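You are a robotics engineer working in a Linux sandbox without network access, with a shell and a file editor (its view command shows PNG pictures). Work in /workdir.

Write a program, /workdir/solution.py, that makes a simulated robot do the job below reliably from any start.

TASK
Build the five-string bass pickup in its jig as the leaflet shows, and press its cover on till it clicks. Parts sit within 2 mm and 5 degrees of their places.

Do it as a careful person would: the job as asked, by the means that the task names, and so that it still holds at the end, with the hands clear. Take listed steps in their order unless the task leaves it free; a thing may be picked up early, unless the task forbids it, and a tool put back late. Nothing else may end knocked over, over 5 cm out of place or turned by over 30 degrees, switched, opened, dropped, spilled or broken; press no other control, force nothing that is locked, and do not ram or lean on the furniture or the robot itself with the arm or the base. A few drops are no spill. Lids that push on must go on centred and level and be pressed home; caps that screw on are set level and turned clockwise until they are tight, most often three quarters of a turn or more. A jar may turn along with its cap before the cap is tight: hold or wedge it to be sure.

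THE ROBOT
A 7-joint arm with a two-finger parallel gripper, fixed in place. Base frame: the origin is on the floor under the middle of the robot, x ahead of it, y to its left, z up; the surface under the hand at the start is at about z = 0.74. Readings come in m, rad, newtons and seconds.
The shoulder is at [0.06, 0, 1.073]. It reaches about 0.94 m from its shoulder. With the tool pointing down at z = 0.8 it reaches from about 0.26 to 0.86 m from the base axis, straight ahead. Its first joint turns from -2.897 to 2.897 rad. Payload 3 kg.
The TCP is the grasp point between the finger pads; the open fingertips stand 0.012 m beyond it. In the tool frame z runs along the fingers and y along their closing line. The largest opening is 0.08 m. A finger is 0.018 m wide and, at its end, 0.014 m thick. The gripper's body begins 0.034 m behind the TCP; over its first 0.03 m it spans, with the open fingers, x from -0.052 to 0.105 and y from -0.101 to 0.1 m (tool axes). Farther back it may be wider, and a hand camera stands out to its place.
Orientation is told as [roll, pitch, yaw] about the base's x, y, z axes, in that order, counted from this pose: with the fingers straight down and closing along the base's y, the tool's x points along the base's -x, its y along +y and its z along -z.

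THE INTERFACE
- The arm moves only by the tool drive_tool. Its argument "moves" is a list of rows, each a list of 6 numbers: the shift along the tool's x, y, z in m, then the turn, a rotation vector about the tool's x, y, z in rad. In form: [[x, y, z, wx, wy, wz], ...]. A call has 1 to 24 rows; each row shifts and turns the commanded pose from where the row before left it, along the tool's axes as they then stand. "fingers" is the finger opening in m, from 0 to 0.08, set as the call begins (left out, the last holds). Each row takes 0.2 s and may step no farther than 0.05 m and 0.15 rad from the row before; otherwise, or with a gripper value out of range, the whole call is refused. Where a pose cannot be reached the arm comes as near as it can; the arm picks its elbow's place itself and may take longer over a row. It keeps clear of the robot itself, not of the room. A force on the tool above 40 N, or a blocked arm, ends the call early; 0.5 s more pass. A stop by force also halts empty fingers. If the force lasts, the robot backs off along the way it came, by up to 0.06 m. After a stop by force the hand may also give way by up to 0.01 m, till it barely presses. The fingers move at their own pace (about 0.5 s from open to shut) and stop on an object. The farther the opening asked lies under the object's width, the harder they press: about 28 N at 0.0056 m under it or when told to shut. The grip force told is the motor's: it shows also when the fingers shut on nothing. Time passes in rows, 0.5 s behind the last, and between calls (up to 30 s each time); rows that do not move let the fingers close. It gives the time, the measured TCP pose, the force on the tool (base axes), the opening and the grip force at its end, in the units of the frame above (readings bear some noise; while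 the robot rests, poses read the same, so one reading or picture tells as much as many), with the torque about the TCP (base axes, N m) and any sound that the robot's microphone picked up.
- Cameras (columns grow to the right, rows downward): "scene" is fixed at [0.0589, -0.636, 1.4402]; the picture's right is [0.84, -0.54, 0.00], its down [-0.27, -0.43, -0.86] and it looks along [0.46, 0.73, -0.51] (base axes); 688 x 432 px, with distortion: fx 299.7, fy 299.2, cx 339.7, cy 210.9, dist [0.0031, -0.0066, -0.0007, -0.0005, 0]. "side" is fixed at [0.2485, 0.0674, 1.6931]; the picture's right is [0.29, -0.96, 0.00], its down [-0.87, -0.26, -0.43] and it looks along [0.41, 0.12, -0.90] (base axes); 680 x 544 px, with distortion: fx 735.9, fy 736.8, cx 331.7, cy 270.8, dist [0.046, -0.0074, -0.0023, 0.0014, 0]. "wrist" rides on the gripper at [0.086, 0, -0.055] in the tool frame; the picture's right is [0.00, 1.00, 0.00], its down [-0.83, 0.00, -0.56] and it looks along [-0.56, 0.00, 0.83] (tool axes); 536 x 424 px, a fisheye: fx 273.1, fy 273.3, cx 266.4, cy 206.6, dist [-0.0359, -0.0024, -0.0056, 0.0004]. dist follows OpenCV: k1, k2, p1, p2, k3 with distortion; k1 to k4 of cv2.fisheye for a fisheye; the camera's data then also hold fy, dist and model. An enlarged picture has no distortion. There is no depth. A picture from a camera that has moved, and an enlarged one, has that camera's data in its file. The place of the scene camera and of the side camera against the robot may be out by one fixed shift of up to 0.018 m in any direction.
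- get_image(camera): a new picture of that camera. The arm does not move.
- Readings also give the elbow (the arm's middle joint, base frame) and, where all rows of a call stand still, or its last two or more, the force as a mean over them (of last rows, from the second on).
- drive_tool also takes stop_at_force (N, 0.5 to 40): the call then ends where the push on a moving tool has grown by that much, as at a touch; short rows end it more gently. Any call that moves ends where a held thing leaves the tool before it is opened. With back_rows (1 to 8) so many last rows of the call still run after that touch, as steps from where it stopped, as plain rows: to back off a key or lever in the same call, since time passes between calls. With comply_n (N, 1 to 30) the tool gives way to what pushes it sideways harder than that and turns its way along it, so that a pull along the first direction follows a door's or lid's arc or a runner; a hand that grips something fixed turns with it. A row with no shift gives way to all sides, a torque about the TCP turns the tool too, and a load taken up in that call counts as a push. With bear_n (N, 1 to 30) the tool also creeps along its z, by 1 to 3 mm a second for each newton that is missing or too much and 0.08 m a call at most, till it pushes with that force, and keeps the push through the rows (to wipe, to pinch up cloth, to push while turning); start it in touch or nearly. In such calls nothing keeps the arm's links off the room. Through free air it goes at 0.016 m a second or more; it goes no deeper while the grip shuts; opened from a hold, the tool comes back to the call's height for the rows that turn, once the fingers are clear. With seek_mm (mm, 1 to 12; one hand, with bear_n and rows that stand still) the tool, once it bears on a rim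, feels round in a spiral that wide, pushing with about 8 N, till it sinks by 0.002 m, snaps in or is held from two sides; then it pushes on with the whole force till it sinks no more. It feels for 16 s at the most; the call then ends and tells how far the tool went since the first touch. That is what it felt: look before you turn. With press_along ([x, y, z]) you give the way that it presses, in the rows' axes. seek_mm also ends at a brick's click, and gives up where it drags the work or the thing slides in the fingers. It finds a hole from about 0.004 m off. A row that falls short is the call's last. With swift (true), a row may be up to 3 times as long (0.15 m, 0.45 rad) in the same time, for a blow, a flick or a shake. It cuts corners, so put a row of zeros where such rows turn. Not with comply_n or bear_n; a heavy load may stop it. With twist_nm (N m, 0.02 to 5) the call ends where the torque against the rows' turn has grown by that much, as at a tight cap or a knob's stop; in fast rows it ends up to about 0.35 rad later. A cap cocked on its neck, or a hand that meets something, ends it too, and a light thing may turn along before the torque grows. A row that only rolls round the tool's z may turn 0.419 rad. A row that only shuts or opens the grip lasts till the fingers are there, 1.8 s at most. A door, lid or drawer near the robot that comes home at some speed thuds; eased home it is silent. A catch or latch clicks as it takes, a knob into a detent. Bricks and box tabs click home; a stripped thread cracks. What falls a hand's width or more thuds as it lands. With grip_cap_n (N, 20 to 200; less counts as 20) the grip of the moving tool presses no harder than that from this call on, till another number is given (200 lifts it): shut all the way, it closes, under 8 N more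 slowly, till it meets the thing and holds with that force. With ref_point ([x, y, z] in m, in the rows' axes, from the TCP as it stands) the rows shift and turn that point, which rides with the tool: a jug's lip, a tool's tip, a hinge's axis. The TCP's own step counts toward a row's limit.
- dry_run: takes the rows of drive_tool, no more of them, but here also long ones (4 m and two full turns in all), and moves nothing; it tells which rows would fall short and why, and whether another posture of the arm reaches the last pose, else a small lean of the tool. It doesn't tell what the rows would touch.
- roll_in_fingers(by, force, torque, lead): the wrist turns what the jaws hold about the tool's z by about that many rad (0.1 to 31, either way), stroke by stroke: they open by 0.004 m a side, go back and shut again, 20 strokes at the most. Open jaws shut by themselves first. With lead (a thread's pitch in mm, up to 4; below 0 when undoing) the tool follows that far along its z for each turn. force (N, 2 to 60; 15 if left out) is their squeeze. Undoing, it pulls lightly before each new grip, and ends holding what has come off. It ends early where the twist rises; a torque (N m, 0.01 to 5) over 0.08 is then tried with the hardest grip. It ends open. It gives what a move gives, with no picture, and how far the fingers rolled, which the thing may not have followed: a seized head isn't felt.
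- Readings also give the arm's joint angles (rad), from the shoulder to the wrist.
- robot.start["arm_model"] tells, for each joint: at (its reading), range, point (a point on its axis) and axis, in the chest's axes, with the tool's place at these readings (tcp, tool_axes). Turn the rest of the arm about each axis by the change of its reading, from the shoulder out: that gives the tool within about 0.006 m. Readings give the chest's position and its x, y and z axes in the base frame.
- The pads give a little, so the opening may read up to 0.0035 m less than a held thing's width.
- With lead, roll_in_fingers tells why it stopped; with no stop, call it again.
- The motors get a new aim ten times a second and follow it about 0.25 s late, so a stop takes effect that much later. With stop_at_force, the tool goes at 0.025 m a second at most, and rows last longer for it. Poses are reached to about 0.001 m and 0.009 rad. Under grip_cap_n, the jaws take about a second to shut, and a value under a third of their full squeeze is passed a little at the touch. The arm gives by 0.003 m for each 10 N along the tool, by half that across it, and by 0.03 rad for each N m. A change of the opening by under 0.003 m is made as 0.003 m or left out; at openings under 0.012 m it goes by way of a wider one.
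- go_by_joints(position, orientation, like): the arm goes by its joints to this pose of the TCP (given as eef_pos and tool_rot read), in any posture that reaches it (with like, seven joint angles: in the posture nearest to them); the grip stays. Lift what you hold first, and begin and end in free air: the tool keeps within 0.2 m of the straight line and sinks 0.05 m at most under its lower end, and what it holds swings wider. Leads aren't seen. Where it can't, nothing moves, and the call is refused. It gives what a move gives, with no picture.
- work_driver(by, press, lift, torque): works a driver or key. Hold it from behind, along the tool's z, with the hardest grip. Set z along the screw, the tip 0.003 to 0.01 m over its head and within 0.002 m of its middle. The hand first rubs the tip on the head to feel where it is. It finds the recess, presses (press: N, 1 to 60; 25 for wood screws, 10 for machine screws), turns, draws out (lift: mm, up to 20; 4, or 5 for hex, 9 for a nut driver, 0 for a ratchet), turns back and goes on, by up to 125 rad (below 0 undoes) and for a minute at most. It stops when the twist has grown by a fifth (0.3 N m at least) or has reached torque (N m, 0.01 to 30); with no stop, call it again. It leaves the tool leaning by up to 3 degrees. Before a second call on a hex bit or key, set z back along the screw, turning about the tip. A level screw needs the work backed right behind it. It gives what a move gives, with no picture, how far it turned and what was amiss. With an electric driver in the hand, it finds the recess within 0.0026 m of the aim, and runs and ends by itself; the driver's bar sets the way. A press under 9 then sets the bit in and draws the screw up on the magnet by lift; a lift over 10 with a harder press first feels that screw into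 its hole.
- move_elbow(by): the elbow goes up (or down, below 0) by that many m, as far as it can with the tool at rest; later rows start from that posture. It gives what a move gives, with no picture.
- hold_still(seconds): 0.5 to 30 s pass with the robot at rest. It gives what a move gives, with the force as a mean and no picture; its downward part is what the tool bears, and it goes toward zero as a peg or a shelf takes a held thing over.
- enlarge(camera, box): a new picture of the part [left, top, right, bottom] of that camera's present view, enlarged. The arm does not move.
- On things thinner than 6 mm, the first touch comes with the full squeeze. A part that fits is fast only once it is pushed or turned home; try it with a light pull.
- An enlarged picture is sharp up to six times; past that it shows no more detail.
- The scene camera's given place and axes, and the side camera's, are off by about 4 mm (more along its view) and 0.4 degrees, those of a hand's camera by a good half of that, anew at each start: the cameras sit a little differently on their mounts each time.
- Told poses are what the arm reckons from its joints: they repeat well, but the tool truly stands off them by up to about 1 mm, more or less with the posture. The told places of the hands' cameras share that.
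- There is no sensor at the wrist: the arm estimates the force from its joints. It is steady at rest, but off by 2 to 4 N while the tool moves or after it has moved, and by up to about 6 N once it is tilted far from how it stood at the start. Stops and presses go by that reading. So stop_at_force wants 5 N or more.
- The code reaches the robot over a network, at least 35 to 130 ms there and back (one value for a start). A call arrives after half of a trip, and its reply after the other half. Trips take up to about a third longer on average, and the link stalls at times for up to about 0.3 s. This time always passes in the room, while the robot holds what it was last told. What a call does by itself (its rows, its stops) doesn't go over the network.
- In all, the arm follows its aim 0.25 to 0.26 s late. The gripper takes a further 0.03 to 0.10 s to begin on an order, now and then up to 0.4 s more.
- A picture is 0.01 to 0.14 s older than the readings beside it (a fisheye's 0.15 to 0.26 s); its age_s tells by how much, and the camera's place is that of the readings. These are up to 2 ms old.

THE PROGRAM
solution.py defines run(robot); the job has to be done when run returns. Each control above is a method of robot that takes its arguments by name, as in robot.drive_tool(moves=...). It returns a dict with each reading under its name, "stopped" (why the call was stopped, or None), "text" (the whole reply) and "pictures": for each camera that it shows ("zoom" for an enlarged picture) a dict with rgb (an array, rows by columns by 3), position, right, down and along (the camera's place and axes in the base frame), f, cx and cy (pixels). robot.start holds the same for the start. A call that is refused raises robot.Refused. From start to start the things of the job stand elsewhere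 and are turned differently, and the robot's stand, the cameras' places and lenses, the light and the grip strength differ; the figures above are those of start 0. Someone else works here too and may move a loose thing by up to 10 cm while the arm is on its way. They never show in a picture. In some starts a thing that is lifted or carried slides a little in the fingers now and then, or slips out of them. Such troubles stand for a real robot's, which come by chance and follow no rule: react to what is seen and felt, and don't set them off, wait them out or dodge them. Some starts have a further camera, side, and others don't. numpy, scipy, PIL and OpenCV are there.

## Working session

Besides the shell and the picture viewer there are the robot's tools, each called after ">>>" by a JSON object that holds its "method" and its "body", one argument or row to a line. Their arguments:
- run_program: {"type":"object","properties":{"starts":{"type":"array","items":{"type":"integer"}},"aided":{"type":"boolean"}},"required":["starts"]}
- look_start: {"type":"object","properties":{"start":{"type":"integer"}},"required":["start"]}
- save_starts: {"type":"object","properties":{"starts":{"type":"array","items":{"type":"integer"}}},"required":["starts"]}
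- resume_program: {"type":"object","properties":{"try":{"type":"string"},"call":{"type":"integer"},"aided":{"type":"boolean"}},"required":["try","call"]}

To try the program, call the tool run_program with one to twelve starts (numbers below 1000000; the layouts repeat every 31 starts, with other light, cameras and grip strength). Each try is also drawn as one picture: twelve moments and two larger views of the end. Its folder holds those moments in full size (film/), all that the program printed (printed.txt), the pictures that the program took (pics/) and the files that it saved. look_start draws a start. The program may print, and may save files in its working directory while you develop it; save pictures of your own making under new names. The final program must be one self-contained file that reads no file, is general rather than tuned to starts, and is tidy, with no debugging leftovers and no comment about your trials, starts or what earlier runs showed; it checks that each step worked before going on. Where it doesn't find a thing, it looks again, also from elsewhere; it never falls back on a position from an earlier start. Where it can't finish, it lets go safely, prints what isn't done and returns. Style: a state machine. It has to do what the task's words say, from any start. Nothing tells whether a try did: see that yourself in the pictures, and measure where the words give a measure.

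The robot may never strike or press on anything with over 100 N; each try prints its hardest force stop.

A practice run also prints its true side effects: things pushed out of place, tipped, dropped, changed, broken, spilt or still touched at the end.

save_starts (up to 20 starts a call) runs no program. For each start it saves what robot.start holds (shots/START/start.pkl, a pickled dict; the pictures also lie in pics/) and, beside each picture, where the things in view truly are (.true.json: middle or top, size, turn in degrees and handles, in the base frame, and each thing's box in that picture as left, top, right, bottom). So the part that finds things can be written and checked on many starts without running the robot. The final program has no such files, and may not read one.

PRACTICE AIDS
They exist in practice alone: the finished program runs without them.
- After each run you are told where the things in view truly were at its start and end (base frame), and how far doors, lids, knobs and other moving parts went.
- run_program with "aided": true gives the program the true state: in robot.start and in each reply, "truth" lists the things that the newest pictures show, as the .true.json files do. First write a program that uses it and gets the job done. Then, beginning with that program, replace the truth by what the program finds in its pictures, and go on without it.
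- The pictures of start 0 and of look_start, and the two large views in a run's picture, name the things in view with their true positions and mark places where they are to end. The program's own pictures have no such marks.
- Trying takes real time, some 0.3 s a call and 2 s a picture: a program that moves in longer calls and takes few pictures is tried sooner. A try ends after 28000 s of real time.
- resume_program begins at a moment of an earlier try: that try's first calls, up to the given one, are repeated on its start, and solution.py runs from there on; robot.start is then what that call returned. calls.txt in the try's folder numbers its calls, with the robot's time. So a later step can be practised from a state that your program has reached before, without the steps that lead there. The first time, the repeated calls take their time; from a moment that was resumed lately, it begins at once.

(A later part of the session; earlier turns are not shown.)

```bash
cd /workdir && ls -la . src dev && wc -l src/*.py && cat build.py && cat src/a_geom.py src/b_shapes.py
```

```text
.:
total 160
drwxr-xr-x  9 agent agent  4096 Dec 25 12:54 .
drwxr-xr-x 22 root  root   4096 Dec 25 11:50 ..
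-rw-r--r--  1 agent agent   350 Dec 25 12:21 build.py
-rw-r--r--  1 agent agent   197 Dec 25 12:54 det.sh
drwxr-xr-x  2 agent agent  4096 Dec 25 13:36 dev
-rw-r--r--  1 agent agent 56120 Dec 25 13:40 lib.py
-rw-r--r--  1 agent agent   598 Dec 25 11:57 mont.py
drwxr-xr-x  2 agent agent  4096 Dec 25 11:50 pics
drwxr-xr-x 55 agent agent  4096 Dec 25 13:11 runs
-rw-r--r--  1 agent agent   696 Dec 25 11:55 sheet.py
drwxr-xr-x 33 agent agent  4096 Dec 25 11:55 shots
-rw-r--r--  1 agent agent 45264 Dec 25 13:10 solution.py
drwxr-xr-x  2 agent agent  4096 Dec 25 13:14 src
drwxr-xr-x  3 agent agent  4096 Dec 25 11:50 start0
-rw-r--r--  1 agent agent   727 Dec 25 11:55 tr.py
drwxr-xr-x  2 agent agent  4096 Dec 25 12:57 v

dev:
total 116
drwxr-xr-x 2 agent agent 4096 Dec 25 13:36 .
drwxr-xr-x 9 agent agent 4096 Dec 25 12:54 ..
-rw-r--r-- 1 agent agent 2337 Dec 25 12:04 ba.py
-rw-r--r-- 1 agent agent 2483 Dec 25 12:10 ba2.py
-rw-r--r-- 1 agent agent  432 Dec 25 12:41 ds.py
-rw-r--r-- 1 agent agent 2390 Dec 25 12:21 e1.py
-rw-r--r-- 1 agent agent 6083 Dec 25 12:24 e2.py
-rw-r--r-- 1 agent agent  250 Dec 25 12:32 e3.py
-rw-r--r-- 1 agent agent  462 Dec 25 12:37 e4.py
-rw-r--r-- 1 agent agent 1333 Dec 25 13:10 e5.py
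-rw-r--r-- 1 agent agent 5286 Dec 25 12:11 meas.py
-rw-r--r-- 1 agent agent 3328 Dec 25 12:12 meas2.py
-rw-r--r-- 1 agent agent 1306 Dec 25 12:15 meas3.py
-rw-r--r-- 1 agent agent 3503 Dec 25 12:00 mini.py
-rw-r--r-- 1 agent agent 1409 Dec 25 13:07 t_c.py
-rw-r--r-- 1 agent agent  446 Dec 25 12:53 t_cal.py
-rw-r--r-- 1 agent agent 1361 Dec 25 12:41 t_col.py
-rw-r--r-- 1 agent agent 1222 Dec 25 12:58 t_col2.py
-rw-r--r-- 1 agent agent 1245 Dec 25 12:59 t_det.py
-rw-r--r-- 1 agent agent  907 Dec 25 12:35 t_jig.py
-rw-r--r-- 1 agent agent  790 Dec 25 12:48 t_leaf.py
-rw-r--r-- 1 agent agent  999 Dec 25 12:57 t_miss.py
-rw-r--r-- 1 agent agent  795 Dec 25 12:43 t_ortho.py
-rw-r--r-- 1 agent agent  896 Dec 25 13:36 t_p2.py
-rw-r--r-- 1 agent agent 1486 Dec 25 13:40 t_plan.py
-rw-r--r-- 1 agent agent  637 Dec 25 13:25 t_show.py
-rw-r--r-- 1 agent agent 1557 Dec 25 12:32 tools.py

src:
total 76
drwxr-xr-x 2 agent agent  4096 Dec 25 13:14 .
drwxr-xr-x 9 agent agent  4096 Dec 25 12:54 ..
-rw-r--r-- 1 agent agent  7109 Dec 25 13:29 a_geom.py
-rw-r--r-- 1 agent agent  4213 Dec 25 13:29 b_shapes.py
-rw-r--r-- 1 agent agent  4315 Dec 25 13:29 c_arm.py
-rw-r--r-- 1 agent agent  7172 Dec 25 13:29 d_eye.py
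-rw-r--r-- 1 agent agent  7718 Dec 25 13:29 e_search.py
-rw-r--r-- 1 agent agent  3688 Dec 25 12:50 f_survey.py
-rw-r--r-- 1 agent agent 11628 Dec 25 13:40 g_things.py
-rw-r--r-- 1 agent agent 10277 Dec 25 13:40 h_plan.py
  185 src/a_geom.py
   91 src/b_shapes.py
  113 src/c_arm.py
  144 src/d_eye.py
  153 src/e_search.py
   76 src/f_survey.py
  222 src/g_things.py
  215 src/h_plan.py
 1199 total
"""python build.py [dev-file ...] : src/*.py (+ dev files) -> solution.py"""
import sys,glob
txt=''.join(open(f).read() for f in sorted(glob.glob('src/*.py')))
open('lib.py','w').write(txt)
for f in sys.argv[1:]: txt+='\n\n'+open(f).read()
if len(sys.argv)>1 and sys.argv[1]!='-': open('solution.py','w').write(txt)
compile(txt,'solution.py','exec')
import heapq
import itertools
from collections import namedtuple
from functools import cached_property, lru_cache

import cv2
import numpy as np
from scipy.optimize import least_squares
from scipy.spatial.transform import Rotation

MM = 1e-3
X, Y, Z = np.eye(3)


# ---------------------------------------------------------------- poses (4 x 4 matrices)

def pose(position=(0, 0, 0), axes=np.eye(3)):
    T = np.eye(4)
    T[:3, :3], T[:3, 3] = axes, position
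    return T


def shift(x=0.0, y=0.0, z=0.0):
    return pose((x, y, z))


def turn(vector):
    return pose(axes=cv2.Rodrigues(np.asarray(vector, float))[0])


def inverse(T):
    return pose(-T[:3, :3].T @ T[:3, 3], T[:3, :3].T)


def apply(T, points):
    return np.asarray(points) @ T[:3, :3].T + T[:3, 3]


def nudged(T, step):
    """T after a shift and a turn, both along its own axes."""
    return T @ pose(step[:3], turn(step[3:])[:3, :3])


def difference(A, B):
    """The step for which nudged(A, step) is B."""
    D = inverse(A) @ B
    return np.r_[D[:3, 3], Rotation.from_matrix(D[:3, :3]).as_rotvec()]


def flat_pose(x, y, z, yaw=0.0):
    return shift(x, y, z) @ turn(Z * yaw)


def yaw_of(T):
    return np.arctan2(T[1, 0], T[0, 0])


def unit(v):
    return v / np.maximum(np.linalg.norm(v, axis=-1, keepdims=True), 1e-12)


def norm(v):
    return np.linalg.norm(v, axis=-1)


def wrap(angle, period=2 * np.pi):
    return (angle + period / 2) % period - period / 2


def grid(low, high, step):
    """Places (x, y) that fill a rectangle."""
    x, y = np.meshgrid(*[np.arange(a, b + step / 2, step) for a, b in zip(low[:2], high[:2])])
    return np.c_[x.ravel(), y.ravel()]


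# ---------------------------------------------------------------- shapes (given in mm)

def rectangle(x0, x1, y0, y1, z, radius=0.0):
    x0, x1, y0, y1 = min(x0, x1), max(x0, x1), min(y0, y1), max(y0, y1)
    corners = [(x1 - radius, y1 - radius), (x0 + radius, y1 - radius),
               (x0 + radius, y0 + radius), (x1 - radius, y0 + radius)]
    arc = np.linspace(0, np.pi / 2, 5) if radius else [0.0]
    return [(x + radius * np.cos(a + k * np.pi / 2), y + radius * np.sin(a + k * np.pi / 2), z)
            for k, (x, y) in enumerate(corners) for a in arc]


def circle(x, y, z, radius, corners=24):
    angles = np.arange(corners) * 2 * np.pi / corners
    return [(x + radius * np.cos(a), y + radius * np.sin(a), z) for a in angles]


class Solid:
    """A convex body: level outlines with equal corner counts, from the bottom up."""

    def __init__(self, *outlines):
        V = np.array(outlines, float) * MM
        after = np.roll(V, -1, axis=1)
        sides = unit(np.cross(after[:-1] - V[:-1], V[1:] - V[:-1]))
        cap = np.broadcast_to(Z, sides[:1].shape)
        below, above = np.concatenate([-cap, sides]), np.concatenate([sides, cap])
        level = np.stack([V, after, below, above], axis=2).reshape(-1, 4, 3)
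        rising = np.stack([V[:-1], V[1:], np.roll(sides, 1, axis=1), sides], axis=2)
        self.edges = np.concatenate([level, rising.reshape(-1, 4, 3)])
        self.corners = V.reshape(-1, 3)
        self.normals = np.vstack([sides.reshape(-1, 3), -Z, Z])
        self.offsets = (self.corners @ self.normals.T).max(axis=0)
        self.low, self.high = self.corners.min(axis=0), self.corners.max(axis=0)

    def hides(self, eye, points, depth=0.1 * MM):
        """Whether the lines of sight from the eye to the points pass through the body."""
        room = self.offsets - depth - self.normals @ eye
        speed = (points - eye) @ self.normals.T
        reach = room / np.where(np.abs(speed) < 1e-12, 1e-12, speed)
        enter = np.where(speed < 0, reach, 0.0).max(axis=1)
        leave = np.where(speed >= 0, reach, 1.0).min(axis=1)
        return enter < np.minimum(leave, 1.0)

    def top(self, T, places):
        """Heights of the body's upper side, at pose T, over the places (x, y); 0 beside it."""
        normals = self.normals @ T[:3, :3].T
        room = self.offsets + normals @ T[:3, 3] - places @ normals[:, :2].T
        rise = np.where(np.abs(normals[:, 2]) < 1e-9, 1e-9, normals[:, 2])
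        upper, lower = (room / rise)[:, rise > 0].min(axis=1), (room / rise)[:, rise < 0].max(axis=1)
        return np.where(upper >= lower, upper, 0.0)


def slab(length, width, z0, z1, radius=0.0, x=0.0, y=0.0):
    return Solid(*[rectangle(x - length / 2, x + length / 2, y - width / 2, y + width / 2, z, radius)
                   for z in (z0, z1)])


def lathe(x, y, *profile, corners=24):
    return Solid(*[circle(x, y, z, radius, corners) for z, radius in profile])


def rim(x, y, z, radius, facing=1):
    """The edge of a round hole or mark in a level face."""
    ring = np.array(circle(x, y, z, radius)) * MM
    normal = np.broadcast_to(facing * Z, ring.shape)
    return np.stack([ring, np.roll(ring, -1, axis=0), normal, normal], axis=1)


class Shape:
    """Solids and rims, with points strewn along their edges for matching with pictures."""

    def __init__(self, solids, rims=(), spacing=1.5):
        self.solids = solids
        edges = np.concatenate([s.edges for s in solids] + list(rims))
        is_rim = np.arange(len(edges)) >= sum(len(s.edges) for s in solids)
        lengths = norm(edges[:, 1] - edges[:, 0])
        counts = np.maximum(1, np.round(lengths / (spacing * MM))).astype(int)
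        which = np.repeat(np.arange(len(edges)), counts)
        along = np.concatenate([(np.arange(n) + 0.5) / n for n in counts])[:, None]
        start, end, self.face_a, self.face_b = edges[which].transpose(1, 0, 2)
        self.points = start + along * (end - start)
        self.tangents = unit(end - start)
        self.weights = (lengths / counts)[which] / (spacing * MM)
        self.sharp = is_rim[which] | ((self.face_a * self.face_b).sum(axis=1) < 0.85)
        self.corners = np.vstack([s.corners for s in solids])
        self.low, self.high = self.corners.min(axis=0), self.corners.max(axis=0)
        self.middle = (self.low + self.high) / 2

    def hides(self, eye, points):
        hidden = np.zeros(len(points), bool)
        rays = unit(points - eye)
        for solid in self.solids:
            to_solid = (solid.low + solid.high) / 2 - eye
            near = ~hidden & (norm(np.cross(rays, to_solid)) < norm(solid.high - solid.low) / 2)
            if near.any():
                hidden[near] = solid.hides(eye, points[near])
        return hidden

    def depth(self, points):
        """How far each point lies inside the shape; below 0 outside."""
        return np.max([(s.offsets - points @ s.normals.T).min(axis=1) for s in self.solids], axis=0)

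    def top(self, T, places):
        return np.max([solid.top(T, places) for solid in self.solids], axis=0)

    def visible(self, eye):
        """Indices of the edge points that show from the eye (given in the shape's frame)."""
        to_eye = eye - self.points
        a, b = (self.face_a * to_eye).sum(axis=1) > 0, (self.face_b * to_eye).sum(axis=1) > 0
        facing = np.flatnonzero(np.where(self.sharp, a | b, a ^ b))
        return facing[~self.hides(eye, self.points[facing])]


# ---------------------------------------------------------------- the things of the job
# Each has its origin in the middle of its underside and its length along x.

QUADRANTS = list(itertools.product((1, -1), repeat=2))
ROWS = (11.6, -11.6)
HOLES = (-35.0, -17.5, 0.0, 17.5, 35.0)
PIN_X = 45.6


def bevelled(length, width, z0, z1, radius, bevel):
    levels = ((z0, bevel), (z0 + bevel, 0), (z1 - bevel, 0), (z1, bevel))
    return Solid(*[rectangle(b - length / 2, length / 2 - b, b - width / 2, width / 2 - b, z, radius - b)
                   for z, b in levels])


def jig_shape():
    solids = [bevelled(149.6, 94.6, 0, 14, 2.5, 1.1), bevelled(92, 34, 13, 21.8, 1.2, 0.5)]
    levels = ((14, 0), (27, 0), (28.8, 1.1))
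    for a, b in QUADRANTS:
        solids.append(Solid(*[rectangle(a * (53 + c), a * 57, b * 14, b * 30, z) for z, c in levels]))
        solids.append(Solid(*[rectangle(a * 39, a * 53, b * (26 + c), b * 30, z) for z, c in levels]))
    return Shape(solids, [rim(a * 67.1, b * 39.1, 14.6, 4) for a, b in QUADRANTS])


def plate_shape():
    solids = [slab(105, 50.8, 0, 2, 3)]
    for a, y in itertools.product((1, -1), ROWS):
        solids += [slab(3, 19, 2, 6.4, x=a * 41, y=y),
                   slab(14, 3, 2, 6.4, x=a * 32.5, y=y + 8), slab(14, 3, 2, 6.4, x=a * 32.5, y=y - 8),
                   lathe(a * PIN_X, y, (2, 3), (8, 3)),
                   lathe(a * PIN_X, y, (8, 1.6), (14.3, 1.6), (16, 0.7))]
    return Shape(solids)


def coil_shape():
    solids = [slab(100, 22, 0, 0.8, 7.5), slab(98, 20, 0.8, 11.2, 6.5), slab(100, 22, 11.2, 12, 7.5)]
    holes = [(x, 5.0) for x in HOLES] + [(x, 2.0) for x in (-PIN_X, PIN_X)]
    return Shape(solids, [rim(x, 0, z, r, facing) for x, r in holes for z, facing in ((0, -1), (12, 1))])


@lru_cache(maxsize=None)
def hand_shape(opening):
    """The gripper in the tool frame, for an opening in m."""
    def finger(side, *levels):
        return Solid(*[rectangle(-w, w, side * (gap + inner), side * (gap + outer), z)
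                       for z, w, inner, outer in levels])

    gap = opening / MM / 2
    solids = [slab(40, 204, -110, -34)]
    for side in (1, -1):
        solids += [finger(side, (-6, 9, 0, 14.8), (9, 9, 0, 14.8), (12, 6.5, 0, 14.8)),
                   finger(side, (-23, 10, 17, 25), (-6, 9, 8, 15.5)),
                   finger(side, (-34, 10.5, 10.5, 25), (-22, 10, 10.5, 25))]
    return Shape(solids)


@lru_cache(maxsize=None)
def hand_points(opening):
    """Points all over the hand, with its camera and wrist, for telling how near it comes to things."""
    body = Solid(rectangle(-32, 32, -102, 102, -110), rectangle(-32, 32, -102, 102, -48),
                 rectangle(-22, 22, -101, 101, -34))
    bulk = Shape([body, slab(32, 60, -80, -34, x=-36), slab(76, 36, -80, -38, x=68),
                  lathe(0, 0, (-300, 55), (-110, 55), corners=8)], spacing=7)
    tips = [(x, side * (opening / MM / 2 + y), 12) for x in (-3, 0, 3) for y in (3, 6, 9, 12) for side in (1, -1)]
    return np.vstack([bulk.points, Shape(hand_shape(opening).solids[1:], spacing=2.5).points, np.array(tips) * MM])


SHAPES = {
    "jig": jig_shape(),
    "plate": plate_shape(),
    "magnet": Shape([slab(78, 12, 0, 6)], spacing=1.0),
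    "coil": coil_shape(),
    "pole": Shape([lathe(0, 0, (0, 4.05), (0.7, 4.75), (16.3, 4.75), (17, 4.05), corners=48)], spacing=0.5),
    "cover": Shape([slab(104.8, 51, 0, 21, 2.8)], [rim(x, y, 21, 5.33) for x in HOLES for y in ROWS]),
    "tray": Shape([slab(240, 90, 0, 6)] + [slab(247, 8, 6, 15, y=y) for y in (28, -28)], spacing=3),
    "leaflet": Shape([slab(420, 297, -1, 0, y=148.5)], spacing=5),
    "holder": Shape([slab(150, 70, 0, 12.6)],
                    [rim(x, y, 12.6, 5.4) for x in range(-60, 61, 30) for y in (20, -20)], spacing=2),
}

# The height of each part's sides (mm), and its seats on the jig in the leaflet's order.
SIDES = {"plate": 2, "magnet": 6, "coil": 12, "pole": 17, "cover": 21}
SEATS = {
    "plate": [shift(z=22 * MM)],
    "magnet": [shift(0, y * MM, 24 * MM) for y in ROWS],
    "coil": [shift(0, y * MM, 30 * MM) for y in ROWS],
    "pole": [shift(x * MM, y * MM, 30 * MM) for y in ROWS for x in HOLES],
    "cover": [shift(z=24 * MM)],
}
```

```bash
cd /workdir && cat src/c_arm.py src/d_eye.py
```

```text
# ---------------------------------------------------------------- the arm

DOWN = np.diag([-1.0, 1.0, -1.0])
SHOULDER = np.array([0.06, 0.0, 1.073])
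FINGERTIP = 12 * MM
MID_TWIST = np.pi / 4


class Trouble(Exception):
    """A step did not work; the text tells which."""


def tool_pose(position, yaw, lean=(0, 0, 0)):
    """The tool pointing down, turned by yaw and then leant about a level axis."""
    return pose(position, (turn(lean) @ turn(Z * yaw))[:3, :3] @ DOWN)


def to_polar(T):
    """Radius, azimuth, height, wrist twist and lean: values that blend without passing a joint limit."""
    x, y, _ = T[:3, 3] - SHOULDER
    azimuth = np.arctan2(y, x)
    axes = turn(-Z * azimuth)[:3, :3] @ T[:3, :3] @ DOWN
    lean = unit(np.cross(Z, axes[:, 2])) * np.arccos(np.clip(axes[2, 2], -1, 1))
    twist = wrap(yaw_of(turn(-lean)[:3, :3] @ axes) - MID_TWIST) + MID_TWIST
    return np.array([np.hypot(x, y), azimuth, T[2, 3], twist, lean[0], lean[1]])


def from_polar(values):
    radius, azimuth, height, twist, lean_x, lean_y = values
    local = tool_pose((radius, 0, height), twist, (lean_x, lean_y, 0))
    return shift(*SHOULDER[:2]) @ turn(Z * azimuth) @ local


def spare_reach(T):
    """How much farther the arm could stretch at this pose; below 0 it is out of reach."""
    x, y, z = apply(inverse(T), SHOULDER) + [0, 0, 0.207]
    return 0.7194 - np.hypot(np.hypot(x, y) - 0.088, z)


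def in_range(T, spare=10 * MM):
    radius, _, _, twist, _, _ = to_polar(T)
    return spare_reach(T) > spare and radius > 0.27 and abs(twist - MID_TWIST) < 2.6


def line(start, goal, step, angle_step=0.13):
    """Poses from start to goal along a straight line."""
    way = difference(start, goal)
    count = int(max(1, np.ceil(norm(way[:3]) / step - 1e-6), np.ceil(norm(way[3:]) / angle_step)))
    return [nudged(start, way * (i + 1) / count) for i in range(count)]


def arc(start, goal, step):
    """Poses from start to goal on a way round the robot."""
    a, b = to_polar(start), to_polar(goal)
    for count in itertools.count(1):
        poses = [from_polar(a + (b - a) * i / count) for i in range(count + 1)]
        rows = np.array([difference(p, q) for p, q in zip(poses, poses[1:])])
        if norm(rows[:, :3]).max() <= step and norm(rows[:, 3:]).max() <= 0.14:
            return poses[1:]


class Arm:
    """Drives the tool and keeps the newest readings."""

    def __init__(self, robot):
        self.robot = robot
        self.clicks = 0
        self.read(robot.start)

    def read(self, reply):
        self.reply = reply
        self.pose = pose(reply["eef_pos"], Rotation.from_euler("xyz", reply["tool_rot"]).as_matrix() @ DOWN)
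        self.opening = reply["gripper_width"]
        self.clicks += "click" in str(reply.get("sound", ""))

    def follow(self, poses, rest=0, **options):
        """Drives through the poses. Tells whether a touch that was asked for ended the move."""
        poses = [self.pose] + list(poses)
        poses += [poses[-1]] * rest
        rows = [difference(a, b).tolist() for a, b in zip(poses, poses[1:])]
        for i in range(0, len(rows), 24):
            self.read(self.robot.drive_tool(moves=rows[i:i + 24], **options))
            reason = self.reply["stopped"]
            if reason and "as much as was asked" in reason:
                return True
            if reason:
                raise Trouble(reason)
        return False

    def travel(self, goal, rest=3, **options):
        self.follow(arc(self.pose, goal, 45 * MM), rest, **options)

    def slide(self, goal, step=10 * MM, rest=2, **options):
        return self.follow(line(self.pose, goal, step), rest, **options)

    def feel(self, goal, step=1 * MM, force=6):
        """Moves slowly toward the goal and tells whether it touched something on the way."""
        return self.slide(goal, step, stop_at_force=force)

    def settle(self, goal, tolerance=0.8 * MM):
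        for _ in range(3):
            miss = difference(self.pose, goal)
            if norm(miss[:3]) < tolerance and norm(miss[3:]) < 0.012:
                break
            self.slide(goal)

    def rise(self, height, step=10 * MM):
        self.slide(shift(z=height) @ self.pose, step)

    def fingers(self, opening, rest=4):
        self.follow([], rest, fingers=float(np.clip(opening, 0, 0.08)))


# ---------------------------------------------------------------- the hand camera

def camera_pose(picture):
    u, _, v = np.linalg.svd(np.array([picture["right"], picture["down"], picture["along"]]).T)
    return pose(picture["position"], u @ v)


class View:
    """An enlarged (undistorted) picture of the hand camera."""

    def __init__(self, picture, eye, opening):
        self.eye, self.rgb = eye, picture["rgb"]
        self.focal, self.centre = picture["f"], np.array([picture["cx"], picture["cy"]])
        self.size = np.array(self.rgb.shape[1::-1])
        self.tool = camera_pose(picture) @ inverse(eye.told_mount)
        self.hand = hand_shape(round(opening, 4))
        self.tones = cv2.GaussianBlur(np.log(self.rgb.astype(np.float32) + 15), (0, 0), 0.9)

    @property
    def camera(self):
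        return self.tool @ self.eye.mount

    def project(self, points):
        local = apply(inverse(self.camera), points)
        return local[..., :2] / np.maximum(local[..., 2:], 1e-3) * self.focal + self.centre

    def inside(self, pixels, margin=0):
        return ((pixels >= margin) & (pixels <= self.size - 1 - margin)).all(axis=-1)

    def hidden(self, points, blockers=()):
        """Which points lie behind the hand or behind one of the (shape, pose) blockers."""
        hidden = np.zeros(len(points), bool)
        for shape, T in [(self.hand, self.tool), *blockers]:
            to_shape = inverse(T)
            hidden |= shape.hides(apply(to_shape, self.camera[:3, 3]), apply(to_shape, points))
        return hidden

    def clear_mask(self, blockers=()):
        """1 where the picture is free of the fingers and of the blockers."""
        mask = np.ones(self.rgb.shape[:2], np.float32)
        bodies = [apply(self.tool, solid.corners) for solid in self.hand.solids[1:]]
        for points in bodies + [apply(T, shape.points) for shape, T in blockers]:
            points = points[apply(inverse(self.camera), points)[:, 2] > 0.02]
            if len(points):
                cv2.fillConvexPoly(mask, cv2.convexHull(self.project(points).round().astype(np.int32)), 0)
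        return cv2.erode(mask, np.ones((9, 9)), borderValue=0)


class Eye:
    """Takes views, and knows how the camera truly sits on the hand."""

    def __init__(self, arm):
        self.arm = arm
        self.lens = arm.reply["pictures"]["wrist"]
        self.told_mount = inverse(arm.pose) @ camera_pose(self.lens)
        self.mount = self.told_mount

    def fisheye_pixels(self, points):
        lens = self.lens
        local = apply(inverse(self.arm.pose @ self.mount), points)
        angle = np.arctan2(norm(local[:, :2]), local[:, 2])
        radius = angle * np.polyval([*lens["dist"][::-1], 1], angle ** 2)
        return unit(local[:, :2]) * radius[:, None] * [lens["f"], lens["fy"]] + [lens["cx"], lens["cy"]]

    def look(self, points, margin=6):
        """An enlarged view that shows the points."""
        pixels = self.fisheye_pixels(points)
        limit = np.array(self.lens["rgb"].shape[1::-1]) - 1
        middle = np.clip((pixels.min(axis=0) + pixels.max(axis=0)) / 2, 0, limit)
        half = np.maximum(np.ptp(pixels, axis=0) / 2 + margin, 40)
        return self.enlarge(np.r_[np.maximum(middle - half, 0), np.minimum(middle + half, limit)])

    def enlarge(self, box):
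        reply = self.arm.robot.enlarge(camera="wrist", box=[int(round(v)) for v in box])
        return View(reply["pictures"]["zoom"], self, self.arm.opening)

    def stand_off(self, point, distance, yaw, lean=(0, 0, 0)):
        """The tool pose from which the camera looks straight at the point."""
        axes = tool_pose((0, 0, 0), yaw, lean)
        return shift(*(point - apply(axes @ self.mount, Z * distance))) @ axes


# ---------------------------------------------------------------- fitting shapes to views

Match = namedtuple("Match", "points pixels normals weights expected")


def match_edges(shape, T, view, reach, blockers=()):
    """Looks across each visible edge of the shape for the nearest edge in the picture."""
    index = shape.visible(apply(inverse(T), view.camera[:3, 3]))
    points = apply(T, shape.points[index])
    pixels = view.project(points)
    shown = view.inside(pixels, reach + 3) & ~view.hidden(points, blockers)
    index, pixels = index[shown], pixels[shown]
    if not len(index):
        return Match(np.zeros((0, 3)), pixels, pixels, np.zeros(0), 0.0)
    along = unit(view.project(apply(T, shape.points[index] + 0.1 * MM * shape.tangents[index])) - pixels)
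    across = along[:, ::-1] * [1, -1]
    steps = np.arange(-np.ceil(reach) - 1, np.ceil(reach) + 1.1, 0.5)
    profile = 0
    for offset in (-1.5, 0, 1.5):
        grid = ((pixels + offset * along)[:, None] + steps[:, None] * across[:, None]).astype(np.float32)
        profile = profile + cv2.remap(view.tones, grid[..., 0], grid[..., 1], cv2.INTER_CUBIC) / 3
    slope = norm(profile[:, 2:] - profile[:, :-2])
    before, here, after, steps = slope[:, :-2], slope[:, 1:-1], slope[:, 2:], steps[2:-2]
    merit = np.where((here > before) & (here >= after), np.minimum(here, 0.15), 0)
    merit = merit * np.exp(-0.5 * (steps / (0.6 * reach)) ** 2)
    best = np.arange(len(index)), merit.argmax(axis=1)
    bend = np.minimum(before[best] - 2 * here[best] + after[best], -1e-9)
    offsets = steps[best[1]] + 0.25 * (before[best] - after[best]) / bend
    weights = np.clip((here[best] - 0.035) / 0.1, 0, 1) * (merit[best] > 0) * shape.weights[index]
    found = weights > 0
    return Match(shape.points[index][found], (pixels + offsets[:, None] * across)[found],
                 across[found], weights[found], shape.weights[index].sum())


def edge_equations(match, T, view, reach):
    """Normal equations for a step of T, and how much of the edges agree with the picture."""
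    in_camera = inverse(view.camera) @ T
    local = apply(in_camera, match.points)
    ray = local[:, :2] / local[:, 2:]
    misses = ((ray * view.focal + view.centre - match.pixels) * match.normals).sum(axis=1)
    pull = np.c_[match.normals, -(match.normals * ray).sum(axis=1)] * view.focal / local[:, 2:]
    pull = pull @ in_camera[:3, :3]
    J = np.c_[pull, np.cross(match.points, pull)]
    weights = match.weights / (1 + (misses / (0.3 * reach)) ** 2) / 4
    agreement = (match.weights * np.exp(-0.5 * misses ** 2)).sum()
    return J.T @ (J * weights[:, None]), J.T @ (weights * misses), agreement


def fit(shape, guess, views, spread, reaches=(8, 5, 3, 2), blockers=(), start=None):
    """The pose near the guess (spread: its doubt along its own six axes) that suits the views best.

    Also gives the share of the visible edges that the pictures bear out."""
    prior = np.diag(np.asarray(spread, float) ** -2)
    T = guess if start is None else start
    for reach in reaches:
        matches = [match_edges(shape, T, view, reach, blockers) for view in views]
        for _ in range(3):
            H, g, agreement = map(sum, zip(*[edge_equations(m, T, v, reach) for m, v in zip(matches, views)]))
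            T = nudged(T, -np.linalg.solve(H + prior, g + prior @ difference(guess, T)))
    return T, agreement / max(sum(m.expected for m in matches), 10)
```

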